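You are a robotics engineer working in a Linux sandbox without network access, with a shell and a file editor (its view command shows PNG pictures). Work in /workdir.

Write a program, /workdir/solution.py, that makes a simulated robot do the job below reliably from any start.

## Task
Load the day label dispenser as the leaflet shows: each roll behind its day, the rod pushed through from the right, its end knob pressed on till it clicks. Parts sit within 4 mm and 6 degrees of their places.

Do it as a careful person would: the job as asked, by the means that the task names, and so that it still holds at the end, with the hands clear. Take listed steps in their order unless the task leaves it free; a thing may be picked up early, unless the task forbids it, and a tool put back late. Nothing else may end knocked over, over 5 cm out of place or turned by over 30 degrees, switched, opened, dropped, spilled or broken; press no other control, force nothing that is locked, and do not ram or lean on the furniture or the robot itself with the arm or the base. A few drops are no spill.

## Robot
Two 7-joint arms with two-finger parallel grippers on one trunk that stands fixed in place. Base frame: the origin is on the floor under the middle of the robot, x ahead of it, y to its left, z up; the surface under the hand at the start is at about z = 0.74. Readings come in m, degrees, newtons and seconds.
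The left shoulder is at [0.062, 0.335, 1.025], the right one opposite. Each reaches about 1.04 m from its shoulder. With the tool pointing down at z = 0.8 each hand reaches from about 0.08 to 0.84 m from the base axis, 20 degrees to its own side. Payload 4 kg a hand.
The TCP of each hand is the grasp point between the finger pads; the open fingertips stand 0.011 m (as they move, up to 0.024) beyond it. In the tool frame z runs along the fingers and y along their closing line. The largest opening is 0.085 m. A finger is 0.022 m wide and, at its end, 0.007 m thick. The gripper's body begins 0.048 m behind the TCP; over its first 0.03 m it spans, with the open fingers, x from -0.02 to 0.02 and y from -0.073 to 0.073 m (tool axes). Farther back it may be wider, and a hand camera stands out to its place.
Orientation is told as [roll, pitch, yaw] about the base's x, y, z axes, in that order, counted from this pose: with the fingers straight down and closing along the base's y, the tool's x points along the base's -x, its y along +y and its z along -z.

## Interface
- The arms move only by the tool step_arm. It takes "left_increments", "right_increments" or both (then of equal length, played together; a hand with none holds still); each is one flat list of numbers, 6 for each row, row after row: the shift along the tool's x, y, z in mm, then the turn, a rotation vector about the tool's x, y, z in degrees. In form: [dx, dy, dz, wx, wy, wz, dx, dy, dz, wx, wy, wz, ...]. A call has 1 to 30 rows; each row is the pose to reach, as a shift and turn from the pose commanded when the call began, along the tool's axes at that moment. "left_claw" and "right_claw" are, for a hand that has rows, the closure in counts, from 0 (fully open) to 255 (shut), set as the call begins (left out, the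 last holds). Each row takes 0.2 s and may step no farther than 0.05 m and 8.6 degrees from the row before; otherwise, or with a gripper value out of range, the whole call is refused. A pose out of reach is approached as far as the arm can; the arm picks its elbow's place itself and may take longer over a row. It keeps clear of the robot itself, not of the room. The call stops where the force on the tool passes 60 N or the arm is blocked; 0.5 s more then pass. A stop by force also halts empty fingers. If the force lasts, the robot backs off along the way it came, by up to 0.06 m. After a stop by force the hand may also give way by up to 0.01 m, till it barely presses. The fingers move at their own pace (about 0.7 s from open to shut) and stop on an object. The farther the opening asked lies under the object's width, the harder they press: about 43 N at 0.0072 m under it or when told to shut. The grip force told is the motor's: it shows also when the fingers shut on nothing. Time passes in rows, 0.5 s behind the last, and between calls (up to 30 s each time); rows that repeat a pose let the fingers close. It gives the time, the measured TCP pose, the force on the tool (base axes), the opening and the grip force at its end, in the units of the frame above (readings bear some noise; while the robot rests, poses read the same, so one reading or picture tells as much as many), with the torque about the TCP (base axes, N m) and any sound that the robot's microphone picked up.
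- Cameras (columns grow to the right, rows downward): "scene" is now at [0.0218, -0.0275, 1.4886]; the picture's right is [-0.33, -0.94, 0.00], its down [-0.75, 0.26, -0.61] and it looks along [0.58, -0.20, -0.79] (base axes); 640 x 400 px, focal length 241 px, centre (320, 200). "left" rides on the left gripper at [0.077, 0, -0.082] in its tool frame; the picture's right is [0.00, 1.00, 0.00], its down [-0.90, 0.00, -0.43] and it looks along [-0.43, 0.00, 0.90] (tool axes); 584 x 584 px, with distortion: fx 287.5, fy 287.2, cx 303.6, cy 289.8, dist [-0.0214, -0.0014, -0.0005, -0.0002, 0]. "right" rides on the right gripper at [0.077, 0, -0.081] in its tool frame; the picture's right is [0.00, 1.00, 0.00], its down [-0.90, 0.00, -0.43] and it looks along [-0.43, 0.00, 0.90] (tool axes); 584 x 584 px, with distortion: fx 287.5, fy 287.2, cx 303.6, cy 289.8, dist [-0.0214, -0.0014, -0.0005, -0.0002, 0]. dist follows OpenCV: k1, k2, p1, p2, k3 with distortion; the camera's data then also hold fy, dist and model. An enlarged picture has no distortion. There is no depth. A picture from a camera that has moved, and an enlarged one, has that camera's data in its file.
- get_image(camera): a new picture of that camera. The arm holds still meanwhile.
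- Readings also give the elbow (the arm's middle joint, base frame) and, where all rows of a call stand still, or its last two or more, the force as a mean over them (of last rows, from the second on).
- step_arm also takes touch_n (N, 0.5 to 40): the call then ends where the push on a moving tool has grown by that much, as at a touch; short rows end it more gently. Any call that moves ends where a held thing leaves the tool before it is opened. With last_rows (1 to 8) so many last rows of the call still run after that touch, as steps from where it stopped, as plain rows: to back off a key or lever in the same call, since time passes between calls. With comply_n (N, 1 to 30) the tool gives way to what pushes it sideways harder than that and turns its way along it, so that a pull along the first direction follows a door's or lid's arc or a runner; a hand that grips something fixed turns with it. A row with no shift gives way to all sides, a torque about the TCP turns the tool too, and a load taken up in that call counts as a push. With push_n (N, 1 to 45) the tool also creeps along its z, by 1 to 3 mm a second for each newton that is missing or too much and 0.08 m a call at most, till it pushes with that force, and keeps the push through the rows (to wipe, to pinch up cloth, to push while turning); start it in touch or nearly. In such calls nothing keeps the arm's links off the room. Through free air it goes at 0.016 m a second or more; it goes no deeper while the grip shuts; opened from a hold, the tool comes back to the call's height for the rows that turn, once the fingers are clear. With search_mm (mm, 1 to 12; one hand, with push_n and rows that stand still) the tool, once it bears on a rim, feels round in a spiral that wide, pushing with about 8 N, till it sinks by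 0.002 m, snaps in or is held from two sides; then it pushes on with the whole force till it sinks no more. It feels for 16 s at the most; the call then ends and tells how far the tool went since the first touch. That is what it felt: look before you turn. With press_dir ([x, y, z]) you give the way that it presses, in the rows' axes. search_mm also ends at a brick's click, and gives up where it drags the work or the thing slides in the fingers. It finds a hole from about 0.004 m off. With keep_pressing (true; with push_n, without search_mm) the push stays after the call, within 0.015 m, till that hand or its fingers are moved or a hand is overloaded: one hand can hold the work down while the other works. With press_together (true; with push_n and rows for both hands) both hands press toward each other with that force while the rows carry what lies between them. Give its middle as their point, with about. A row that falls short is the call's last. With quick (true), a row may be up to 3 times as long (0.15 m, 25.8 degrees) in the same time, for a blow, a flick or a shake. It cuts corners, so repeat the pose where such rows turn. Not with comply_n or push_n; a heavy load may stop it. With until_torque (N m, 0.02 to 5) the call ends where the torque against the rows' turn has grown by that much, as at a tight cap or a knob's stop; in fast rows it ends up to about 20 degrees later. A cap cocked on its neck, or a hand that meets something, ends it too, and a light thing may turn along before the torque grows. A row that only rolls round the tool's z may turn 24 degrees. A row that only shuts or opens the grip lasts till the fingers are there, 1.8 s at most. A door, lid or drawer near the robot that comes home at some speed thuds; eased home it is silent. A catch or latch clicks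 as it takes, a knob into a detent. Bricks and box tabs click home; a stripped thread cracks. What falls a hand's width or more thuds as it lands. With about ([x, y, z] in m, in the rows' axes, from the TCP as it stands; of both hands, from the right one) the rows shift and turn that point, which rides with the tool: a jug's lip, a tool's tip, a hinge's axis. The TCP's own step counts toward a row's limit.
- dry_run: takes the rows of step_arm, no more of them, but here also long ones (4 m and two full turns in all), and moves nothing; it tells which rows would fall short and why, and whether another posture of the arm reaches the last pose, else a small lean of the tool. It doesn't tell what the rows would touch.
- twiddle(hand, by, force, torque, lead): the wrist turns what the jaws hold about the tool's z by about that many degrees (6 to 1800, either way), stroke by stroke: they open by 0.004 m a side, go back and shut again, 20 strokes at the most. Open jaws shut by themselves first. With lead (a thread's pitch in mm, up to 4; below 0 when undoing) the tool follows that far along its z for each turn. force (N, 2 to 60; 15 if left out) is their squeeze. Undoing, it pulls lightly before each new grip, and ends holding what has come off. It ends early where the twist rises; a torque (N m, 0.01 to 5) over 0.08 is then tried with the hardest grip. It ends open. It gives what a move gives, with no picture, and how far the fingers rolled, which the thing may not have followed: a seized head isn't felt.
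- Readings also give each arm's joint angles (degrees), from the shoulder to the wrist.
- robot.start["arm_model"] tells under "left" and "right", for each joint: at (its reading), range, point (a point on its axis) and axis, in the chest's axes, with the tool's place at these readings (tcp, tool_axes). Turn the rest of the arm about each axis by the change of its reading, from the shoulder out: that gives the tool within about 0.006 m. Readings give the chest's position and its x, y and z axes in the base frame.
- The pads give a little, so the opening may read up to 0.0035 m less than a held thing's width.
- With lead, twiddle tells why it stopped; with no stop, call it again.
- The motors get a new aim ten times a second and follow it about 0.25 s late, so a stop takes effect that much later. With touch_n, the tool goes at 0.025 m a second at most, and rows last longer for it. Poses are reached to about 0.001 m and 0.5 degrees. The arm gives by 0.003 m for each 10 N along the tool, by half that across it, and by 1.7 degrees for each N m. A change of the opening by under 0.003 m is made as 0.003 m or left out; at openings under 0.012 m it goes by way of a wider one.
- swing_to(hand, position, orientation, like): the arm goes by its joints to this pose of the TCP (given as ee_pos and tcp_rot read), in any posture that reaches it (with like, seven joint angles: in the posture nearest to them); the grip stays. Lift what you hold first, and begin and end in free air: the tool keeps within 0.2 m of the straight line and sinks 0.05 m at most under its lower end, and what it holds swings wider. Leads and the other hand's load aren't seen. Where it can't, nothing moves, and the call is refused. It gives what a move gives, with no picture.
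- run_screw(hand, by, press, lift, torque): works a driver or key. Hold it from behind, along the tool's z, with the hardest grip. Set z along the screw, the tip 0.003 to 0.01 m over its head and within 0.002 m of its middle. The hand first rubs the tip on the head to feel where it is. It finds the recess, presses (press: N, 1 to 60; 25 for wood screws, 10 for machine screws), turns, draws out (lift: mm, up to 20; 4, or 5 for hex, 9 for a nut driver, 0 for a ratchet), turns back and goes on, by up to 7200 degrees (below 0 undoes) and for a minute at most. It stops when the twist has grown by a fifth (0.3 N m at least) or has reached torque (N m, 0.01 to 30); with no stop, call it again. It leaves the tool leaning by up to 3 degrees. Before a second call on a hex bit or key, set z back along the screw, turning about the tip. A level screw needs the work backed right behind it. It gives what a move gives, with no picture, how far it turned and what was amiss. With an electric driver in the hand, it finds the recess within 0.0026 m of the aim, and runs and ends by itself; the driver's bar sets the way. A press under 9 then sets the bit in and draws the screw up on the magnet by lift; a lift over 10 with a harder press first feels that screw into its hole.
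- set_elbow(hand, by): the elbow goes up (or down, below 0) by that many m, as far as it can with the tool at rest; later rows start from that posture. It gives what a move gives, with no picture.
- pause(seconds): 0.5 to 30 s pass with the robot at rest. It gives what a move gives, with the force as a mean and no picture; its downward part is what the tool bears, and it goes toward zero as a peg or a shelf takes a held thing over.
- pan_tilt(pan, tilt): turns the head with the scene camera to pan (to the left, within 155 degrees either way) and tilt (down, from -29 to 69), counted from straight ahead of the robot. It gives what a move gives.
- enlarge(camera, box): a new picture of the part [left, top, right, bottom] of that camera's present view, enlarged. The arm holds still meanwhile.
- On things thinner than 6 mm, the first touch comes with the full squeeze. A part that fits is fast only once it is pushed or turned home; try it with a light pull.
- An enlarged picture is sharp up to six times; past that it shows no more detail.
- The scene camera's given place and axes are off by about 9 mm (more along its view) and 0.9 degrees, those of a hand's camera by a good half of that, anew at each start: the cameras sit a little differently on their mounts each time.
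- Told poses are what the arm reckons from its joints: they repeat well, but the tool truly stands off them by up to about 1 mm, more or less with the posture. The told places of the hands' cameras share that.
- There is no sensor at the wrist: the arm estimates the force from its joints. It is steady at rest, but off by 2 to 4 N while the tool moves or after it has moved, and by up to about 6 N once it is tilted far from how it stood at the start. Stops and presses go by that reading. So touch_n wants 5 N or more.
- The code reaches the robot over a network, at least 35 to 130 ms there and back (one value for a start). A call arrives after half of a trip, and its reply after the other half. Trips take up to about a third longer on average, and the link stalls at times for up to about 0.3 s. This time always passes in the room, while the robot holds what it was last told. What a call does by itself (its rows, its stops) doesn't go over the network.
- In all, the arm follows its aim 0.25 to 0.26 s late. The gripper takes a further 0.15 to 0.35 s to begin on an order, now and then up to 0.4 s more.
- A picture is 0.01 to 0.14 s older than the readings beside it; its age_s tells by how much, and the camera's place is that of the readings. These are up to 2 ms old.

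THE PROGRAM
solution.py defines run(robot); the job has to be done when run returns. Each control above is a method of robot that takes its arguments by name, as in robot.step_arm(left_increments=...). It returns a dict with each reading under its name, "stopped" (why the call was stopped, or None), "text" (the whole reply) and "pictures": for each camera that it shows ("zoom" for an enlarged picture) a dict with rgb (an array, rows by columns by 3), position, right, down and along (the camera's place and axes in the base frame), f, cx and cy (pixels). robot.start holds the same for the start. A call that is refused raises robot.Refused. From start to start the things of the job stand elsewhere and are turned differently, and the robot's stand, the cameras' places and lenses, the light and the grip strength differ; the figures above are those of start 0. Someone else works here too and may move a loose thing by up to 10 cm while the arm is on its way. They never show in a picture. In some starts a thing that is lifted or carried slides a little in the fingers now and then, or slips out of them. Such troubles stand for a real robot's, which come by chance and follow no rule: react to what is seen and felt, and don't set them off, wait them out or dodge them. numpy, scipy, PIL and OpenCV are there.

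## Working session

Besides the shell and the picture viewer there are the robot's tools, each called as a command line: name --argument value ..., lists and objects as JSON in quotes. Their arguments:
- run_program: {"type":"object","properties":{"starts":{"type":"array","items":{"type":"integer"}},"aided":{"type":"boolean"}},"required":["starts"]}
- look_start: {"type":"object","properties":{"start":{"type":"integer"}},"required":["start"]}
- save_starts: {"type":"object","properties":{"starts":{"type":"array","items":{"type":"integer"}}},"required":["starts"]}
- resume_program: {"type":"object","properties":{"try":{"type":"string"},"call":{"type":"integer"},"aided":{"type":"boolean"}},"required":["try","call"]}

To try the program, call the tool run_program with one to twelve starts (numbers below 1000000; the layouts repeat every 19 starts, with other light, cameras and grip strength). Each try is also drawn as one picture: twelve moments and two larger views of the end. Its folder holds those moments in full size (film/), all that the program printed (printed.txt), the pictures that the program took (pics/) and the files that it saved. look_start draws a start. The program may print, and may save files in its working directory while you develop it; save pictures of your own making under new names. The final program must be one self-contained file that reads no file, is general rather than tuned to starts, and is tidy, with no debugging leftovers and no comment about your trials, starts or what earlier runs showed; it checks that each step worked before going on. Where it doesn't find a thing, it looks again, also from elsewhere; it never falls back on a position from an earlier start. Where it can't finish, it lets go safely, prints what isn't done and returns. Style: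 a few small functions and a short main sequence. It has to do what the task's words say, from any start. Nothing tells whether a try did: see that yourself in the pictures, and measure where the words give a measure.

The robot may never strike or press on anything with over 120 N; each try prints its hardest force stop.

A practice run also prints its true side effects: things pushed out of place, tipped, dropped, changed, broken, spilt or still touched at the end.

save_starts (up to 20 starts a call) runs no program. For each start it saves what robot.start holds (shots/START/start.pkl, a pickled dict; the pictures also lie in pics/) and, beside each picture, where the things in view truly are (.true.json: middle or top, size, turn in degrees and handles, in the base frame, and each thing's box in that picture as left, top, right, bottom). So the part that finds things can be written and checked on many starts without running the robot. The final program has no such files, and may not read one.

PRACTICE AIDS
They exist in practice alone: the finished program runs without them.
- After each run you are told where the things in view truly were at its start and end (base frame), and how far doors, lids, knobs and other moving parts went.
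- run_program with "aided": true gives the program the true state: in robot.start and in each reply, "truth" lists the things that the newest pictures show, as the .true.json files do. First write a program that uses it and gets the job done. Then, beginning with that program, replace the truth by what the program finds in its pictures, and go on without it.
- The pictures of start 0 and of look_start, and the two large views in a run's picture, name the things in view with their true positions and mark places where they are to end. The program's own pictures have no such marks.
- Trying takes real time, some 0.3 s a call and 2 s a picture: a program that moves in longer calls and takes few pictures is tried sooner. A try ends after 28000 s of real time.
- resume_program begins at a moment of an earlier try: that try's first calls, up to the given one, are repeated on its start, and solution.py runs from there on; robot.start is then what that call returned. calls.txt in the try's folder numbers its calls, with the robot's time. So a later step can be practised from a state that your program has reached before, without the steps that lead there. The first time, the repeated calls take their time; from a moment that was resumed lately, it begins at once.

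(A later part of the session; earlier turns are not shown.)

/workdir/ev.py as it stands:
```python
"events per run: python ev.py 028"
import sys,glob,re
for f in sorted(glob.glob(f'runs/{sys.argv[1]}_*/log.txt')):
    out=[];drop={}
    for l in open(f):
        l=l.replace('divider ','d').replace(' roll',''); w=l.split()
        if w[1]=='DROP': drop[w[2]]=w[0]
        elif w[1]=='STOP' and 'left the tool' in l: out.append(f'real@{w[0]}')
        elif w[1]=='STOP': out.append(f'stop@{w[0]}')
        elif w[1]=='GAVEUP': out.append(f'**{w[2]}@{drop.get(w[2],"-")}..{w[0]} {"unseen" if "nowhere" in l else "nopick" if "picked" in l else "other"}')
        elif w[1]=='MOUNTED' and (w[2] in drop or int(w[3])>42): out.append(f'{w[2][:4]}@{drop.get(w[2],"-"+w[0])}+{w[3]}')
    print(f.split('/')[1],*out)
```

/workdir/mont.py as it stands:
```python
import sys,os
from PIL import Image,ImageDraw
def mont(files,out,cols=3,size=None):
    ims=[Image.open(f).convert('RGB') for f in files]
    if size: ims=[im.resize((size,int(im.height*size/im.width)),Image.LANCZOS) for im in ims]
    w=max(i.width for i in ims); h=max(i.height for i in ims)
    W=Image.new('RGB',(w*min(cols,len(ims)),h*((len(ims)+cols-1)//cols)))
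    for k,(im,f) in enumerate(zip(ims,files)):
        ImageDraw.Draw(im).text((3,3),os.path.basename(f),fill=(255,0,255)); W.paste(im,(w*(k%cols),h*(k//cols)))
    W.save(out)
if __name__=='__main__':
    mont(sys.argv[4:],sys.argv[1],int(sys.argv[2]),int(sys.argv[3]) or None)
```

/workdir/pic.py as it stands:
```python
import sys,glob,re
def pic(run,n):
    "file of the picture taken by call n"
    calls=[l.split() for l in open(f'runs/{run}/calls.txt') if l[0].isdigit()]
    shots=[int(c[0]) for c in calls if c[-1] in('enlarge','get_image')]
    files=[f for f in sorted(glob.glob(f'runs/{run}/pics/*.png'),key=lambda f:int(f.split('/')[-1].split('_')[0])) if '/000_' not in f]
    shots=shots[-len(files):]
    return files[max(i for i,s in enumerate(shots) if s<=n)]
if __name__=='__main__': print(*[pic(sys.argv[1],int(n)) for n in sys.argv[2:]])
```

run_program --starts '[5,10,11,14,15,16,17,26,27,31,37]' --aided true

```text
start 5: the program ran to its end; ended at 684 s after 400 calls; force stops 0; side effects: none; picture: runs/034_start5/film.png
truly, at the start (base frame, m): label dispenser middle [0.589, 0.196, 0.768], turned -87.0 degrees; roll divider middle [0.511, -0.097, 0.786], turned -99.0 degrees; roll divider middle [0.504, -0.138, 0.786], turned -99.0 degrees; roll divider middle [0.497, -0.18, 0.786], turned -99.0 degrees; roll divider middle [0.491, -0.221, 0.786], turned -99.0 degrees; roll divider middle [0.484, -0.263, 0.786], turned -99.0 degrees; roll divider middle [0.478, -0.304, 0.786], turned -99.0 degrees; monday label roll middle [0.417, 0.234, 0.773], turned 0.0 degrees; tuesday label roll middle [0.436, 0.067, 0.773], turned 0.0 degrees; wednesday label roll middle [0.397, 0.401, 0.773], turned 0.0 degrees; thursday label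 roll middle [0.43, 0.123, 0.773], turned 0.0 degrees; friday label roll middle [0.404, 0.345, 0.773], turned 0.0 degrees; saturday label roll middle [0.423, 0.178, 0.773], turned 0.0 degrees; sunday label roll middle [0.41, 0.289, 0.773], turned 0.0 degrees; dispenser rod middle [0.637, -0.154, 0.767], turned 162.0 degrees; end knob middle [0.563, 0.364, 0.76], turned -35.0 degrees
truly, at the end (base frame, m): label dispenser middle [0.589, 0.198, 0.768], turned -87.0 degrees; roll divider middle [0.594, 0.275, 0.788], turned -87.0 degrees; roll divider middle [0.595, 0.244, 0.788], turned -87.0 degrees; roll divider middle [0.597, 0.213, 0.788], turned -87.0 degrees; roll divider middle [0.599, 0.183, 0.788], turned -87.0 degrees; roll divider middle [0.6, 0.152, 0.788], turned -87.0 degrees; roll divider middle [0.602, 0.121, 0.788], turned -87.0 degrees; monday label roll middle [0.594, 0.291, 0.776], turned 3.0 degrees; tuesday label roll middle [0.596, 0.26, 0.776], turned -177.0 degrees; wednesday label roll middle [0.596, 0.23, 0.776], turned 5.0 degrees; thursday label roll middle [0.6, 0.199, 0.776], turned 3.0 degrees; friday label roll middle [0.601, 0.168, 0.776], turned -177.0 degrees; saturday label roll middle [0.603, 0.136, 0.776], turned -177.0 degrees; sunday label roll middle [0.604, 0.105, 0.776], turned -177.0 degrees; dispenser rod middle [0.598, 0.192, 0.777], turned -177.0 degrees; end knob middle [0.591, 0.326, 0.777], turned 3.0 degrees

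start 10: the program ran to its end; ended at 750 s after 442 calls; force stops 0; side effects: none; picture: runs/034_start10/film.png
truly, at the start (base frame, m): label dispenser middle [0.605, 0.03, 0.768], turned -88.0 degrees; roll divider middle [0.603, -0.193, 0.786], turned -94.0 degrees; roll divider middle [0.6, -0.235, 0.786], turned -94.0 degrees; roll divider middle [0.597, -0.277, 0.786], turned -94.0 degrees; roll divider middle [0.595, -0.319, 0.786], turned -94.0 degrees; roll divider middle [0.592, -0.361, 0.786], turned -94.0 degrees; roll divider middle [0.589, -0.403, 0.786], turned -94.0 degrees; monday label roll middle [0.452, 0.141, 0.773], turned -86.0 degrees; tuesday label roll middle [0.479, -0.024, 0.773], turned -86.0 degrees; wednesday label roll middle [0.426, 0.307, 0.773], turned -86.0 degrees; thursday label roll middle [0.47, 0.031, 0.773], turned -86.0 degrees; friday label roll middle [0.434, 0.252, 0.773], turned -86.0 degrees; saturday label roll middle [0.461, 0.086, 0.773], turned -86.0 degrees; sunday label roll middle [0.443, 0.197, 0.773], turned -86.0 degrees; dispenser rod middle [0.69, -0.316, 0.767], turned 180.0 degrees; end knob middle [0.571, 0.254, 0.76], turned -26.0 degrees
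truly, at the end (base frame, m): label dispenser middle [0.601, 0.041, 0.768], turned -87.0 degrees; roll divider middle [0.607, 0.119, 0.788], turned -87.0 degrees; roll divider middle [0.608, 0.088, 0.788], turned -87.0 degrees; roll divider middle [0.61, 0.057, 0.788], turned -87.0 degrees; roll divider middle [0.611, 0.026, 0.788], turned -87.0 degrees; roll divider middle [0.615, -0.035, 0.788], turned -87.0 degrees; roll divider middle [0.613, -0.005, 0.788], turned -87.0 degrees; monday label roll middle [0.603, 0.134, 0.776], turned 2.0 degrees; tuesday label roll middle [0.605, 0.104, 0.776], turned 3.0 degrees; wednesday label roll middle [0.608, 0.072, 0.776], turned 3.0 degrees; thursday label roll middle [0.612, 0.041, 0.776], turned -177.0 degrees; friday label roll middle [0.612, 0.01, 0.775], turned -179.0 degrees; saturday label roll middle [0.615, -0.021, 0.776], turned -177.0 degrees; sunday label roll middle [0.616, -0.052, 0.776], turned -177.0 degrees; dispenser rod middle [0.611, 0.036, 0.777], turned -177.0 degrees; end knob middle [0.603, 0.17, 0.777], turned 3.0 degrees

start 11: the program ran to its end; ended at 673 s after 419 calls; force stops 0; side effects: none; picture: runs/034_start11/film.png
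truly, at the start (base frame, m): label dispenser middle [0.592, 0.182, 0.768], turned -100.0 degrees; roll divider middle [0.561, -0.079, 0.786], turned -116.0 degrees; roll divider middle [0.542, -0.117, 0.786], turned -116.0 degrees; roll divider middle [0.524, -0.154, 0.786], turned -116.0 degrees; roll divider middle [0.505, -0.192, 0.786], turned -116.0 degrees; roll divider middle [0.487, -0.23, 0.786], turned -116.0 degrees; roll divider middle [0.468, -0.268, 0.786], turned -116.0 degrees; monday label roll middle [0.428, 0.215, 0.773], turned 0.0 degrees; tuesday label roll middle [0.425, 0.047, 0.773], turned 0.0 degrees; wednesday label roll middle [0.431, 0.383, 0.773], turned 0.0 degrees; thursday label roll middle [0.426, 0.103, 0.773], turned 0.0 degrees; friday label roll middle [0.43, 0.327, 0.773], turned 0.0 degrees; saturday label roll middle [0.427, 0.159, 0.773], turned 0.0 degrees; sunday label roll middle [0.429, 0.271, 0.773], turned 0.0 degrees; dispenser rod middle [0.694, -0.127, 0.767], turned -170.0 degrees; end knob middle [0.685, 0.414, 0.76], turned 3.0 degrees
truly, at the end (base frame, m): label dispenser middle [0.592, 0.185, 0.768], turned -100.0 degrees; roll divider middle [0.615, 0.259, 0.788], turned -99.0 degrees; roll divider middle [0.61, 0.229, 0.788], turned -100.0 degrees; roll divider middle [0.605, 0.198, 0.788], turned -100.0 degrees; roll divider middle [0.599, 0.167, 0.788], turned -100.0 degrees; roll divider middle [0.595, 0.137, 0.788], turned -100.0 degrees; roll divider middle [0.588, 0.106, 0.788], turned -100.0 degrees; monday label roll middle [0.616, 0.275, 0.776], turned -9.0 degrees; tuesday label roll middle [0.611, 0.245, 0.776], turned -9.0 degrees; wednesday label roll middle [0.608, 0.213, 0.776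], turned -9.0 degrees; thursday label roll middle [0.603, 0.183, 0.776], turned 171.0 degrees; friday label roll middle [0.598, 0.153, 0.776], turned 171.0 degrees; saturday label roll middle [0.593, 0.121, 0.776], turned 171.0 degrees; sunday label roll middle [0.588, 0.091, 0.776], turned 170.0 degrees; dispenser rod middle [0.601, 0.177, 0.777], turned 170.0 degrees; end knob middle [0.624, 0.309, 0.777], turned -10.0 degrees

start 14: the program ran to its end; ended at 747 s after 471 calls; force stops 0; side effects: none; picture: runs/034_start14/film.png
truly, at the start (base frame, m): label dispenser middle [0.683, 0.002, 0.768], turned -93.0 degrees; roll divider middle [0.503, -0.115, 0.786], turned -93.0 degrees; roll divider middle [0.501, -0.157, 0.786], turned -93.0 degrees; roll divider middle [0.499, -0.199, 0.786], turned -93.0 degrees; roll divider middle [0.497, -0.24, 0.786], turned -93.0 degrees; roll divider middle [0.495, -0.282, 0.786], turned -93.0 degrees; roll divider middle [0.493, -0.324, 0.786], turned -93.0 degrees; monday label roll middle [0.504, 0.217, 0.773], turned -89.0 degrees; tuesday label roll middle [0.515, 0.049, 0.773], turned -89.0 degrees; wednesday label roll middle [0.493, 0.384, 0.773], turned -90.0 degrees; thursday label roll middle [0.511, 0.105, 0.773], turned -90.0 degrees; friday label roll middle [0.496, 0.328, 0.773], turned -89.0 degrees; saturday label roll middle [0.508, 0.161, 0.773], turned -89.0 degrees; sunday label roll middle [0.5, 0.273, 0.773], turned -90.0 degrees; dispenser rod middle [0.723, -0.268, 0.767], turned 176.0 degrees; end knob middle [0.767, 0.171, 0.76], turned 19.0 degrees
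truly, at the end (base frame, m): label dispenser middle [0.682, 0.007, 0.768], turned -92.0 degrees; roll divider middle [0.694, 0.085, 0.788], turned -92.0 degrees; roll divider middle [0.692, 0.053, 0.788], turned -92.0 degrees; roll divider middle [0.692, 0.022, 0.788], turned -92.0 degrees; roll divider middle [0.69, -0.008, 0.788], turned -92.0 degrees; roll divider middle [0.689, -0.039, 0.788], turned -92.0 degrees; roll divider middle [0.689, -0.071, 0.788], turned -92.0 degrees; monday label roll middle [0.694, 0.1, 0.776], turned 178.0 degrees; tuesday label roll middle [0.693, 0.069, 0.776], turned 178.0 degrees; wednesday label roll middle [0.691, 0.038, 0.776], turned -2.0 degrees; thursday label roll middle [0.693, 0.007, 0.776], turned 178.0 degrees; friday label roll middle [0.692, -0.025, 0.776], turned -2.0 degrees; saturday label roll middle [0.691, -0.055, 0.776], turned 178.0 degrees; sunday label roll middle [0.69, -0.087, 0.776], turned -2.0 degrees; dispenser rod middle [0.691, 0.001, 0.777], turned 178.0 degrees; end knob middle [0.696, 0.135, 0.777], turned -2.0 degrees

start 15: the program ran to its end; ended at 647 s after 403 calls; force stops 0; side effects: none; picture: runs/034_start15/film.png
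truly, at the start (base frame, m): label dispenser middle [0.63, 0.131, 0.768], turned -97.0 degrees; roll divider middle [0.537, -0.113, 0.786], turned -60.0 degrees; roll divider middle [0.558, -0.15, 0.786], turned -60.0 degrees; roll divider middle [0.578, -0.186, 0.786], turned -60.0 degrees; roll divider middle [0.599, -0.222, 0.786], turned -60.0 degrees; roll divider middle [0.62, -0.259, 0.786], turned -60.0 degrees; roll divider middle [0.641, -0.295, 0.786], turned -60.0 degrees; monday label roll middle [0.497, 0.216, 0.773], turned 0.0 degrees; tuesday label roll middle [0.49, 0.048, 0.773], turned 0.0 degrees; wednesday label roll middle [0.504, 0.384, 0.773], turned 0.0 degrees; thursday label roll middle [0.492, 0.104, 0.773], turned 0.0 degrees; friday label roll middle [0.502, 0.328, 0.773], turned 0.0 degrees; saturday label roll middle [0.495, 0.16, 0.773], turned 0.0 degrees; sunday label roll middle [0.5, 0.272, 0.773], turned 0.0 degrees; dispenser rod middle [0.733, -0.162, 0.767], turned -174.0 degrees; end knob middle [0.653, 0.303, 0.76], turned -20.0 degrees
truly, at the end (base frame, m): label dispenser middle [0.629, 0.132, 0.768], turned -97.0 degrees; roll divider middle [0.648, 0.207, 0.788], turned -97.0 degrees; roll divider middle [0.644, 0.177, 0.788], turned -97.0 degrees; roll divider middle [0.641, 0.146, 0.788], turned -97.0 degrees; roll divider middle [0.636, 0.115, 0.788], turned -97.0 degrees; roll divider middle [0.633, 0.084, 0.788], turned -97.0 degrees; roll divider middle [0.629, 0.054, 0.788], turned -97.0 degrees; monday label roll middle [0.651, 0.222, 0.776], turned 173.0 degrees; tuesday label roll middle [0.646, 0.193, 0.776], turned 173.0 degrees; wednesday label roll middle [0.643, 0.161, 0.776], turned 172.0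 degrees; thursday label roll middle [0.639, 0.13, 0.776], turned 173.0 degrees; friday label roll middle [0.634, 0.1, 0.776], turned 174.0 degrees; saturday label roll middle [0.631, 0.068, 0.776], turned 173.0 degrees; sunday label roll middle [0.627, 0.039, 0.776], turned 173.0 degrees; dispenser rod middle [0.638, 0.124, 0.777], turned 173.0 degrees; end knob middle [0.654, 0.257, 0.777], turned -7.0 degrees

start 16: the program ran to its end; ended at 1098 s after 709 calls; force stops 0; side effects: none; picture: runs/034_start16/film.png
truly, at the start (base frame, m): label dispenser middle [0.668, 0.119, 0.768], turned -65.0 degrees; roll divider middle [0.426, -0.046, 0.786], turned -87.0 degrees; roll divider middle [0.428, -0.088, 0.786], turned -87.0 degrees; roll divider middle [0.43, -0.13, 0.786], turned -87.0 degrees; roll divider middle [0.432, -0.172, 0.786], turned -87.0 degrees; roll divider middle [0.434, -0.214, 0.786], turned -87.0 degrees; roll divider middle [0.436, -0.256, 0.786], turned -87.0 degrees; monday label roll middle [0.5, 0.22, 0.773], turned -88.0 degrees; tuesday label roll middle [0.515, 0.053, 0.773], turned -88.0 degrees; wednesday label roll middle [0.485, 0.388, 0.773], turned -88.0 degrees; thursday label roll middle [0.51, 0.109, 0.773], turned -88.0 degrees; friday label roll middle [0.49, 0.332, 0.773], turned -88.0 degrees; saturday label roll middle [0.505, 0.164, 0.773], turned -88.0 degrees; sunday label roll middle [0.495, 0.276, 0.773], turned -88.0 degrees; dispenser rod middle [0.693, -0.201, 0.767], turned 165.0 degrees; end knob middle [0.698, 0.349, 0.76], turned -32.0 degrees
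truly, at the end (base frame, m): label dispenser middle [0.667, 0.122, 0.768], turned -65.0 degrees; roll divider middle [0.643, 0.196, 0.788], turned -65.0 degrees; roll divider middle [0.695, 0.084, 0.788], turned -65.0 degrees; roll divider middle [0.657, 0.168, 0.788], turned -65.0 degrees; roll divider middle [0.669, 0.14, 0.788], turned -65.0 degrees; roll divider middle [0.683, 0.113, 0.788], turned -65.0 degrees; roll divider middle [0.708, 0.055, 0.788], turned -65.0 degrees; monday label roll middle [0.636, 0.211, 0.776], turned -155.0 degrees; tuesday label roll middle [0.65, 0.183, 0.776], turned -155.0 degrees; wednesday label roll middle [0.662, 0.154, 0.776], turned 24.0 degrees; thursday label roll middle [0.675, 0.126, 0.776], turned 25.0 degrees; friday label roll middle [0.689, 0.099, 0.776], turned -155.0 degrees; saturday label roll middle [0.701, 0.071, 0.776], turned 25.0 degrees; sunday label roll middle [0.716, 0.042, 0.776], turned -156.0 degrees; dispenser rod middle [0.697, -0.202, 0.767], turned 167.0 degrees; end knob middle [0.698, 0.349, 0.76], turned -32.0 degrees
Stopped: the rod doesn't go into its place. Not in place: rod, knob.

start 17: the program ran to its end; ended at 675 s after 421 calls; force stops 0; side effects: none; picture: runs/034_start17/film.png
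truly, at the start (base frame, m): label dispenser middle [0.5, 0.069, 0.768], turned -90.0 degrees; roll divider middle [0.4, -0.195, 0.786], turned -88.0 degrees; roll divider middle [0.401, -0.237, 0.786], turned -88.0 degrees; roll divider middle [0.403, -0.279, 0.786], turned -88.0 degrees; roll divider middle [0.404, -0.321, 0.786], turned -88.0 degrees; roll divider middle [0.405, -0.363, 0.786], turned -88.0 degrees; roll divider middle [0.407, -0.405, 0.786], turned -88.0 degrees; monday label roll middle [0.349, 0.198, 0.773], turned -88.0 degrees; tuesday label roll middle [0.358, 0.031, 0.773], turned -88.0 degrees; wednesday label roll middle [0.34, 0.366, 0.773], turned -89.0 degrees; thursday label roll middle [0.355, 0.087, 0.773], turned -89.0 degrees; friday label roll middle [0.343, 0.31, 0.773], turned -88.0 degrees; saturday label roll middle [0.352, 0.143, 0.773], turned -88.0 degrees; sunday label roll middle [0.346, 0.254, 0.773], turned -90.0 degrees; dispenser rod middle [0.516, -0.272, 0.767], turned -164.0 degrees; end knob middle [0.667, 0.21, 0.76], turned -34.0 degrees
truly, at the end (base frame, m): label dispenser middle [0.499, 0.073, 0.768], turned -86.0 degrees; roll divider middle [0.502, 0.151, 0.788], turned -85.0 degrees; roll divider middle [0.505, 0.12, 0.788], turned -86.0 degrees; roll divider middle [0.508, 0.09, 0.788], turned -86.0 degrees; roll divider middle [0.509, 0.059, 0.788], turned -86.0 degrees; roll divider middle [0.514, -0.003, 0.788], turned -85.0 degrees; monday label roll middle [0.5, 0.167, 0.776], turned 4.0 degrees; tuesday label roll middle [0.502, 0.136, 0.776], turned 4.0 degrees; wednesday label roll middle [0.506, 0.105, 0.776], turned -175.0 degrees; thursday label roll middle [0.51, 0.073, 0.776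], turned -176.0 degrees; friday label roll middle [0.511, 0.042, 0.775], turned -178.0 degrees; saturday label roll middle [0.515, 0.012, 0.776], turned -175.0 degrees; sunday label roll middle [0.517, -0.019, 0.776], turned -176.0 degrees; dispenser rod middle [0.509, 0.068, 0.777], turned -176.0 degrees; end knob middle [0.498, 0.202, 0.777], turned 4.0 degrees; divider stand middle [0.403, -0.301, 0.751], turned -88.0 degrees

start 26: the program ran to its end; ended at 594 s after 394 calls; force stops 0; side effects: none; picture: runs/034_start26/film.png
truly, at the start (base frame, m): label dispenser middle [0.615, 0.196, 0.768], turned -111.0 degrees; roll divider middle [0.577, -0.075, 0.786], turned -79.0 degrees; roll divider middle [0.585, -0.116, 0.786], turned -79.0 degrees; roll divider middle [0.593, -0.157, 0.786], turned -79.0 degrees; roll divider middle [0.601, -0.198, 0.786], turned -79.0 degrees; roll divider middle [0.609, -0.24, 0.786], turned -79.0 degrees; roll divider middle [0.618, -0.281, 0.786], turned -79.0 degrees; monday label roll middle [0.446, 0.292, 0.773], turned -88.0 degrees; tuesday label roll middle [0.444, 0.124, 0.773], turned -88.0 degrees; wednesday label roll middle [0.448, 0.46, 0.773], turned -89.0 degrees; thursday label roll middle [0.444, 0.18, 0.773], turned -89.0 degrees; friday label roll middle [0.447, 0.404, 0.773], turned -88.0 degrees; saturday label roll middle [0.445, 0.236, 0.773], turned -88.0 degrees; sunday label roll middle [0.446, 0.348, 0.773], turned -89.0 degrees; dispenser rod middle [0.769, -0.062, 0.767], turned 176.0 degrees; end knob middle [0.638, 0.447, 0.76], turned -36.0 degrees
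truly, at the end (base frame, m): label dispenser middle [0.614, 0.197, 0.768], turned -110.0 degrees; roll divider middle [0.649, 0.267, 0.788], turned -110.0 degrees; roll divider middle [0.639, 0.237, 0.788], turned -110.0 degrees; roll divider middle [0.628, 0.208, 0.788], turned -110.0 degrees; roll divider middle [0.617, 0.179, 0.788], turned -110.0 degrees; roll divider middle [0.607, 0.15, 0.788], turned -110.0 degrees; roll divider middle [0.596, 0.121, 0.788], turned -110.0 degrees; monday label roll middle [0.656, 0.281, 0.776], turned 160.0 degrees; tuesday label roll middle [0.644, 0.251, 0.776], turned 159.0 degrees; wednesday label roll middle [0.634, 0.223, 0.776], turned -21.0 degrees; thursday label roll middle [0.623, 0.193, 0.776], turned 160.0 degrees; friday label roll middle [0.612, 0.164, 0.776], turned -20.0 degrees; saturday label roll middle [0.602, 0.135, 0.776], turned 160.0 degrees; sunday label roll middle [0.591, 0.106, 0.776], turned 160.0 degrees; dispenser rod middle [0.62, 0.188, 0.777], turned 160.0 degrees; end knob middle [0.667, 0.314, 0.777], turned -20.0 degrees

start 27: the program ran to its end; ended at 202 s after 110 calls; force stops 0; side effects: none; picture: runs/034_start27/film.png
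truly, at the start (base frame, m): label dispenser middle [0.714, -0.016, 0.768], turned -82.0 degrees; roll divider middle [0.544, -0.28, 0.786], turned -60.0 degrees; roll divider middle [0.565, -0.316, 0.786], turned -60.0 degrees; roll divider middle [0.586, -0.353, 0.786], turned -60.0 degrees; roll divider middle [0.608, -0.389, 0.786], turned -60.0 degrees; roll divider middle [0.629, -0.425, 0.786], turned -60.0 degrees; roll divider middle [0.65, -0.461, 0.786], turned -60.0 degrees; monday label roll middle [0.534, 0.096, 0.773], turned -86.0 degrees; tuesday label roll middle [0.523, -0.072, 0.773], turned -86.0 degrees; wednesday label roll middle [0.544, 0.263, 0.773], turned -88.0 degrees; thursday label roll middle [0.526, -0.016, 0.773], turned -88.0 degrees; friday label roll middle [0.541, 0.208, 0.773], turned -86.0 degrees; saturday label roll middle [0.53, 0.04, 0.773], turned -86.0 degrees; sunday label roll middle [0.537, 0.152, 0.773], turned -90.0 degrees; dispenser rod middle [0.751, -0.361, 0.767], turned 173.0 degrees; end knob middle [0.799, 0.205, 0.76], turned 17.0 degrees
truly, at the end (base frame, m): label dispenser middle [0.714, -0.016, 0.768], turned -82.0 degrees; roll divider middle [0.544, -0.28, 0.786], turned -60.0 degrees; roll divider middle [0.565, -0.316, 0.786], turned -60.0 degrees; roll divider middle [0.586, -0.353, 0.786], turned -60.0 degrees; roll divider middle [0.608, -0.389, 0.786], turned -60.0 degrees; roll divider middle [0.629, -0.425, 0.786], turned -60.0 degrees; roll divider middle [0.65, -0.461, 0.786], turned -60.0 degrees; monday label roll middle [0.534, 0.096, 0.773], turned -86.0 degrees; tuesday label roll middle [0.523, -0.072, 0.773], turned -86.0 degrees; wednesday label roll middle [0.544, 0.263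, 0.773], turned -88.0 degrees; thursday label roll middle [0.526, -0.016, 0.773], turned -88.0 degrees; friday label roll middle [0.541, 0.208, 0.773], turned -86.0 degrees; saturday label roll middle [0.53, 0.04, 0.773], turned -86.0 degrees; sunday label roll middle [0.537, 0.152, 0.773], turned -90.0 degrees; dispenser rod middle [0.751, -0.361, 0.767], turned 173.0 degrees; end knob middle [0.799, 0.205, 0.76], turned 17.0 degrees
Stopped: the rod is nowhere to be seen. Not in place: divider 1, divider 2, divider 3, divider 4, divider 5, divider 6, Monday roll, Tuesday roll, Wednesday roll, Thursday roll, Friday roll, Saturday roll, Sunday roll, rod, knob.

start 31: the program ran to its end; ended at 650 s after 396 calls; force stops 0; side effects: none; picture: runs/034_start31/film.png
truly, at the start (base frame, m): label dispenser middle [0.73, 0.102, 0.768], turned -85.0 degrees; roll divider middle [0.629, -0.068, 0.786], turned -76.0 degrees; roll divider middle [0.639, -0.109, 0.786], turned -76.0 degrees; roll divider middle [0.649, -0.15, 0.786], turned -76.0 degrees; roll divider middle [0.659, -0.19, 0.786], turned -76.0 degrees; roll divider middle [0.669, -0.231, 0.786], turned -76.0 degrees; roll divider middle [0.679, -0.272, 0.786], turned -76.0 degrees; monday label roll middle [0.558, 0.227, 0.773], turned -88.0 degrees; tuesday label roll middle [0.562, 0.059, 0.773], turned -88.0 degrees; wednesday label roll middle [0.554, 0.395, 0.773], turned -89.0 degrees; thursday label roll middle [0.561, 0.115, 0.773], turned -89.0 degrees; friday label roll middle [0.556, 0.339, 0.773], turned -88.0 degrees; saturday label roll middle [0.559, 0.171, 0.773], turned -88.0 degrees; sunday label roll middle [0.557, 0.283, 0.773], turned -89.0 degrees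; dispenser rod middle [0.856, -0.035, 0.767], turned -170.0 degrees; end knob middle [0.851, 0.27, 0.76], turned -26.0 degrees
truly, at the end (base frame, m): label dispenser middle [0.728, 0.108, 0.768], turned -84.0 degrees; roll divider middle [0.73, 0.186, 0.788], turned -84.0 degrees; roll divider middle [0.733, 0.156, 0.788], turned -85.0 degrees; roll divider middle [0.736, 0.125, 0.788], turned -85.0 degrees; monday label roll middle [0.727, 0.201, 0.776], turned 5.0 degrees; tuesday label roll middle [0.732, 0.171, 0.775], turned -177.0 degrees; wednesday label roll middle [0.734, 0.14, 0.776], turned 5.0 degrees; thursday label roll middle [0.739, 0.108, 0.776], turned -175.0 degrees; friday label roll middle [0.743, 0.078, 0.776], turned 6.0 degrees; saturday label roll middle [0.746, 0.047, 0.776], turned 6.0 degrees; sunday label roll middle [0.75, 0.016, 0.776], turned 6.0 degrees; dispenser rod middle [0.739, 0.103, 0.777], turned 6.0 degrees; end knob middle [0.726, 0.237, 0.777], turned 6.0 degrees; roll rest middle [0.558, 0.227, 0.746], turned -89.0 degrees; divider stand middle [0.654, -0.172, 0.751], turned -77.0 degrees

start 37: the program ran to its end; ended at 725 s after 450 calls; force stops 0; side effects: none; picture: runs/034_start37/film.png
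truly, at the start (base frame, m): label dispenser middle [0.615, -0.024, 0.768], turned 96.0 degrees; roll divider middle [0.537, -0.199, 0.786], turned -92.0 degrees; roll divider middle [0.535, -0.241, 0.786], turned -92.0 degrees; roll divider middle [0.534, -0.283, 0.786], turned -92.0 degrees; roll divider middle [0.532, -0.325, 0.786], turned -92.0 degrees; roll divider middle [0.531, -0.367, 0.786], turned -92.0 degrees; roll divider middle [0.529, -0.409, 0.786], turned -92.0 degrees; monday label roll middle [0.446, 0.147, 0.773], turned -86.0 degrees; tuesday label roll middle [0.461, -0.02, 0.773], turned -86.0 degrees; wednesday label roll middle [0.431, 0.315, 0.773], turned -86.0 degrees; thursday label roll middle [0.456, 0.036, 0.773], turned -86.0 degrees; friday label roll middle [0.436, 0.259, 0.773], turned -86.0 degrees; saturday label roll middle [0.451, 0.092, 0.773], turned -86.0 degrees; sunday label roll middle [0.441, 0.203, 0.773], turned -86.0 degrees; dispenser rod middle [0.757, -0.285, 0.767], turned 170.0 degrees; end knob middle [0.747, 0.258, 0.76], turned -30.0 degrees
truly, at the end (base frame, m): label dispenser middle [0.594, -0.021, 0.768], turned -84.0 degrees; roll divider middle [0.595, 0.057, 0.788], turned -84.0 degrees; roll divider middle [0.599, 0.026, 0.788], turned -84.0 degrees; roll divider middle [0.605, -0.035, 0.788], turned -84.0 degrees; roll divider middle [0.608, -0.067, 0.788], turned -84.0 degrees; roll divider middle [0.612, -0.097, 0.788], turned -84.0 degrees; monday label roll middle [0.594, 0.072, 0.776], turned -174.0 degrees; tuesday label roll middle [0.599, 0.042, 0.776], turned -174.0 degrees; wednesday label roll middle [0.601, 0.01, 0.776], turned -174.0 degrees; thursday label roll middle [0.605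, -0.02, 0.775], turned -174.0 degrees; friday label roll middle [0.607, -0.051, 0.776], turned -175.0 degrees; saturday label roll middle [0.612, -0.082, 0.776], turned -175.0 degrees; sunday label roll middle [0.614, -0.112, 0.776], turned -174.0 degrees; dispenser rod middle [0.604, -0.026, 0.777], turned -174.0 degrees; end knob middle [0.59, 0.107, 0.777], turned 6.0 degrees; divider stand middle [0.533, -0.302, 0.751], turned -92.0 degrees
```

```bash
cd /workdir; python ev.py 034; echo; grep -E "mount|spot|unwind" runs/034_start27/log.txt | cut -c1-130 | head -40; echo; awk '$1>=340 && $1<=470' runs/034_start16/log.txt | cut -c1-130 | head -50; grep -hE "bush" runs/034_start16/log.txt; grep -hE "press|eased|touch|check knob|home|behind" runs/034_*/log.txt | awk '{printf "%s ", $0; if ($2=="check") print ""}' | cut -c1-330
```

```text
034_start10 real@77
034_start11
034_start14
034_start15
034_start16
034_start17
034_start26
034_start27
034_start31
034_start37 real@280
034_start5

24 mount left [-6.2 3.0 -3.1 0.13 0.03 0.35 5.6 -2.9 0.34 -0.06] 9 0.37
24 mount left [-6.3 3.0 -3.1 0.14 0.04 0.36 5.6 -2.9 0.32 -0.08] 9 0.36
43 mount right [0.55 3.4 5.0 0.14 -0.23 0.48 1.05 -0.28 -1.00 -0.05] 9 0.71
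43 mount right [0.56 3.4 5.0 0.15 -0.23 0.48 1.02 -0.28 -0.98 -0.05] 9 0.72
46 spot rod 0.59 [738.3 -480.0 767.4 0.00 0.00 -7.3]
47 spot rod 0.62 [561.4 138.6 767.0 0.00 0.00 0.69]
48 spot rod 0.30 [938.8 -50.9 767.1 0.00 0.00 -10.2]
49 spot rod 0.38 [924.0 -165.4 767.6 0.00 0.00 -10.5]
52 spot rod 0.61 [738.2 -480.3 766.1 0.00 0.00 -7.4]
53 spot rod 0.63 [551.6 72.7 767.3 0.00 0.00 -3.7]
54 spot rod 0.53 [565.8 137.0 766.3 0.00 0.00 176.3]
58 spot rod 0.49 [550.0 150.9 766.5 -0.00 -0.00 -176.6]
59 spot rod 0.43 [524.9 98.8 767.1 0.00 0.00 150.7]
60 spot rod 0.68 [561.8 -243.5 766.9 -0.00 -0.00 -106.8]
61 spot rod 0.76 [576.3 207.5 766.4 0.00 0.00 176.4]
62 spot rod 0.49 [547.9 -1.9 767.2 0.00 0.00 108.9]
63 spot rod 0.71 [546.2 -58.8 766.0 0.00 0.00 -3.6]
66 spot rod 0.50 [552.7 151.7 766.3 -0.00 -0.00 -179.2]
67 spot rod 0.31 [537.9 102.5 766.9 0.00 0.00 109.7]
68 spot rod 0.46 [527.8 4.8 766.8 0.00 0.00 2.1]
72 spot rod 0.60 [738.1 -480.0 767.2 0.00 0.00 -7.8]
73 spot rod 0.59 [560.0 82.5 767.0 0.00 0.00 16.3]
74 spot rod 0.43 [937.0 -48.4 767.0 0.00 0.00 -16.8]
75 spot rod 0.36 [924.0 -160.3 766.9 0.00 0.00 -10.4]
79 spot rod 0.53 [565.5 -231.3 767.0 0.00 0.00 120.2]
80 spot rod 0.34 [504.1 601.9 766.9 0.00 0.00 0.22]
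81 spot rod 0.60 [570.7 208.5 767.1 0.00 0.00 176.3]
82 spot rod 0.57 [547.3 148.9 766.9 -0.00 -0.00 -173.4]
83 spot rod 0.34 [963.9 119.2 767.7 0.00 0.00 174.3]
87 spot rod 0.77 [738.3 -480.5 765.4 0.00 0.00 -6.7]
90 spot rod 0.32 [534.9 78.2 767.0 0.00 0.00 4.3]
91 spot rod 0.43 [552.3 145.7 768.2 -0.00 -0.00 -178.1]
92 spot rod 0.54 [649.3 -386.4 767.1 -0.00 -0.00 -149.3]
93 spot rod 0.47 [629.0 -350.8 766.9 -0.00 -0.00 -144.1]
94 spot rod 0.38 [599.9 -321.8 766.9 -0.00 -0.00 -140.4]
95 spot rod 0.50 [520.9 154.3 765.5 0.00 0.00 176.3]
99 spot rod 0.71 [549.3 3.6 767.5 0.00 0.00 -3.6]
100 spot rod 0.52 [557.8 161.6 767.0 0.00 0.00 177.1]
101 spot rod 0.48 [551.5 223.5 766.9 -0.00 -0.00 -176.6]
102 spot rod 0.52 [518.1 150.8 766.9 0.00 0.00 175.0]

342 sight right 1.00 [677.6 123.9 739.4 0.00 0.00 25.2]
344 hover rod right 23 43.5 0.88 [662.9 -316.6 765.8 0.00 0.00 -14.7] [0.13 0.52 -0.49 0.00 0.00 0.15]
346 reach rod [-0.35 -0.38 0.53 0.08 -0.10 0.17]
347 grip 22.8
352 reach dispenser [0.16 -0.04 -0.21 -0.10 0.10 -0.05]
353 grip 73.9
354 held rod 0.76 22.8 [-0.16 0.32 0.08 -1.6 0.00 0.08]
355 bush 1.00 [-0.96 0.00 0.56 0.00 0.00 0.00]
359 rod [0 0] 237.5
362 rod [0 -1.30] 237.4
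365 rod [0 1.30] 237.1
368 rod [-1.30 0] 237.3
371 rod [1.30 0] 236.9
374 rod [-1.30 -1.30] 237.4
377 rod [-1.30 1.30] 237.1
380 rod [1.30 -1.30] 237.2
383 rod [1.30 1.30] 236.5
386 rod [0 -2.6] 237.2
389 rod [2.6 0] 236.5
392 rod [0 2.6] 236.0
395 rod [-2.6 0] 236.7
406 spot rod 0.39 [663.5 -318.0 764.0 2.9 23.0 -14.5]
407 spot rod 0.55 [857.6 -188.6 774.1 -0.69 0.01 -73.3]
408 spot rod 0.36 [665.2 -317.9 771.6 -0.77 21.1 -14.6]
409 spot rod 0.49 [864.4 -175.2 750.1 1.44 8.0 -100.2]
412 spot rod 0.56 [664.3 -311.3 781.0 -6.8 19.2 -16.9]
413 spot rod 0.77 [663.3 -317.4 767.1 -11.2 -16.3 -13.3]
414 spot rod 0.53 [904.6 -155.0 756.6 3.2 2.5 -132.4]
418 spot rod 0.45 [713.9 -86.6 767.7 -3.7 8.8 -155.4]
419 spot rod 0.46 [379.7 167.9 764.7 6.9 -1.7 -5.1]
420 spot rod 0.42 [715.6 -94.0 752.9 2.1 -1.35 -157.6]
423 spot rod 0.55 [379.4 159.0 772.5 2.4 -2.1 179.5]
424 spot rod 0.43 [380.7 137.1 753.6 -0.43 -1.6 -179.3]
428 spot rod 0.38 [664.5 -317.5 767.1 1.9 32.6 -14.7]
429 spot rod 0.26 [903.4 -44.5 772.2 -10.3 1.7 -146.7]
430 spot rod 0.49 [897.4 -158.4 773.1 -1.36 -5.1 -5.2]
431 spot rod 0.44 [662.7 -319.2 762.6 -4.0 -13.1 -14.2]
432 spot rod 0.33 [906.7 -38.8 759.3 -4.5 -8.2 -102.0]
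433 spot rod 0.49 [909.1 -144.3 742.2 1.21 -3.2 -4.6]
437 spot rod 0.40 [466.5 -23.7 766.3 -10.8 -5.9 -170.0]
438 spot rod 0.29 [908.4 132.3 765.1 -4.3 -1.11 -127.1]
439 spot rod 0.51 [396.7 223.1 772.2 -12.0 -20.2 108.4]
440 spot rod 0.40 [455.5 -47.9 748.7 0.43 0.13 -173.1]
441 spot rod 0.22 [913.5 126.9 753.3 2.1 -1.48 -132.1]
442 spot rod 0.47 [384.7 219.1 751.8 -3.2 -3.5 109.3]
446 spot rod 0.88 [665.0 -321.5 757.8 2.6 -4.9 -14.0]
446 choose rod True [right 23 46.7] [665.0 -321.5 757.8 3.2 -0.38 -13.8]
448 sight right 1.00 [677.2 124.8 739.7 0.00 0.00 25.3]
451 reach rod [-0.56 0.22 0.20 -0.08 0.18 0.04]
452 grip 22.3
355 bush 1.00 [-0.96 0.00 0.56 0.00 0.00 0.00]
460 bush 1.00 [-1.00 0.00 0.20 0.00 0.00 -0.00]
547 bush 1.00 [-0.34 0.00 -0.04 0.00 0.00 -0.00]
393 home [-0.30 7.5 -0.34 -0.40 -0.09 0.60] 413 behind [0.03 -0.33 -0.13 -0.21 0.20 -0.02] 417 touch [0 0] 1.6 425 press 8 -17.5 True 433 eased 0 -2.7 441 check knob 1.00 [0.00 1.9 0.00 -1.46 0.00 -0.13] 
376 home [-0.56 3.3 -0.82 -0.06 -0.09 -0.11] 392 behind [1.24 -0.77 -0.20 0.09 0.20 0.20] 396 touch [0 0] 1.9 403 press 7 -16.3 True 410 eased 0 -3.6 418 check knob 1.00 [-0.19 0.96 0.00 -0.63 -0.00 -0.11] 
424 home [0.05 4.5 -0.92 -0.05 0.00 0.16] 440 behind [0.36 0.20 0.35 0.01 -0.10 0.02] 444 touch [0 0] 1.27 453 press 9 -16.0 True 462 eased 0 -2.5 470 check knob 1.00 [0.20 1.6 0.00 -1.8 0.00 -0.06] 
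358 home [-0.41 3.3 -0.88 0.05 0.09 -0.07] 374 behind [0.45 0.19 0.69 0.10 0.10 0.00] 378 touch [0 0] 0.67 386 press 8 -15.4 True 394 eased 0 -3.2 402 check knob 1.00 [0.23 1.48 0.00 0.53 0.00 0.13] 
376 home [-0.06 5.0 -0.65 0.04 -0.07 -0.05] 392 behind [0.45 0.46 0.28 -0.01 0.10 0.02] 396 touch [0 0] 1.41 404 press 8 -21.0 True 412 eased 0 -2.0 420 check knob 1.00 [-0.04 2.3 0.00 -0.38 0.00 -0.03] 
351 home [0.53 0.66 -0.66 0.21 0.18 -0.13] 367 behind [0.48 -0.32 -0.24 -0.11 0.10 0.19] 371 touch [0 0] 1.7 378 press 7 -15.4 True 385 eased 0 -4.2 393 check knob 1.00 [-0.28 1.07 0.00 -2.5 -0.00 -0.33] 
351 home [-0.40 6.2 -0.32 -0.01 -0.43 0.12] 367 behind [-0.31 0.94 0.49 -0.11 0.16 -0.00] 371 touch [0 0] 2.2 379 press 8 -15.8 True 387 eased 0 -3.4 395 check knob 1.00 [0.45 2.1 0.00 -0.52 0.00 -0.14] 
401 home [-0.17 3.0 -0.35 0.05 -0.26 0.15] 417 behind [0.22 -0.32 -0.37 -0.07 0.20 -0.14] 421 touch [0 0] 1.47 431 press 10 -23.5 True 441 eased 0 -3.7 449 check knob 0.94 [-0.11 2.0 0.00 0.19 -0.00 0.19] 
357 home [-0.19 2.0 -0.60 0.07 0.09 -0.07] 373 behind [0.91 -0.24 -0.72 0.09 0.00 0.19] 377 touch [0 0] 2.0 384 press 7 -13.5 True 391 eased 0 -1.7 399 check knob 1.00 [-0.38 2.1 0.00 -0.22 -0.00 -0.11] 
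```

```bash
cd /workdir; python mont.py /tmp/a.png 3 600 $(python pic.py 034_start27 46 87 61) $(python pic.py 034_start16 354 355 406); grep -hE "held rod" runs/034_*/log.txt runs/030_*/log.txt | cut -c1-80; grep -hE "hover rod" runs/034_*/log.txt runs/030_*/log.txt | awk '{printf "%s ", $7}'; for f in runs/034_*/log.txt runs/030_*/log.txt; do grep -m1 "spot rod" $f | awk '{printf "%s ", $4}'; done
```

```text
382 held rod 0.84 22.9 [-1.19 -1.6 1.8 -1.30 -0.00 -0.17]
370 held rod 0.85 22.7 [-1.00 -0.33 -0.56 -0.16 -0.00 -0.04]
418 held rod 0.82 22.7 [-0.75 0.21 1.02 0.87 0.00 -0.42]
352 held rod 0.90 22.8 [-0.85 2.7 -0.88 0.05 0.00 0.18]
354 held rod 0.76 22.8 [-0.16 0.32 0.08 -1.6 0.00 0.08]
459 held rod 0.76 22.3 [-1.17 -3.2 4.1 -2.2 -0.00 -0.18]
546 held rod 0.68 22.3 [-0.45 6.2 4.4 -1.6 -0.00 0.38]
370 held rod 0.83 22.8 [-1.44 -1.29 0.31 0.24 -0.00 0.09]
345 held rod 0.81 22.7 [-0.31 -0.16 -0.26 0.01 -0.00 0.02]
345 held rod 0.92 22.8 [-0.29 0.19 0.04 0.00 0.00 -0.40]
395 held rod 0.89 22.6 [-0.39 0.19 -0.90 -0.06 -0.00 -0.17]
351 held rod 0.94 22.7 [-0.09 -0.14 -0.24 -2.3 -0.00 -0.01]
364 held rod 0.86 22.8 [-0.79 -0.62 -0.20 0.15 0.00 0.01]
343 held rod 0.88 22.3 [0.17 -1.25 0.84 -0.04 -0.00 0.09]
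348 held rod 0.84 22.9 [-0.96 -0.69 1.39 -0.25 -0.00 -0.17]
347 held rod 0.86 22.7 [-0.11 0.11 0.79 -0.04 0.00 0.07]
380 held rod 0.93 22.8 [0.56 -0.37 -0.13 -0.05 0.00 0.15]
472 held rod 0.88 22.8 [-0.99 -1.08 0.58 -0.21 -0.00 -0.13]
369 held rod 0.85 22.8 [-0.19 -0.33 0.59 -1.09 -0.00 -0.14]
347 held rod 0.92 22.8 [-0.60 -1.18 -0.03 -0.21 -0.00 -0.12]
433 held rod 0.97 22.7 [-0.06 -0.96 0.50 -0.14 0.00 -0.03]
349 held rod 0.88 22.9 [-0.58 -0.73 0.82 -0.10 -0.00 -0.27]
0.92 0.93 0.92 0.88 0.86 0.87 0.95 0.88 0.90 0.87 0.90 0.91 0.91 0.93 0.86 0.93 0.94 0.91 0.94 0.90 0.92 0.62 0.84 0.60 0.47 0.81 0.59 0.92 0.86 0.92 0.95 0.90 0.90 0.90 0.89 0.60 0.96 0.85 0.89 0.95 
```

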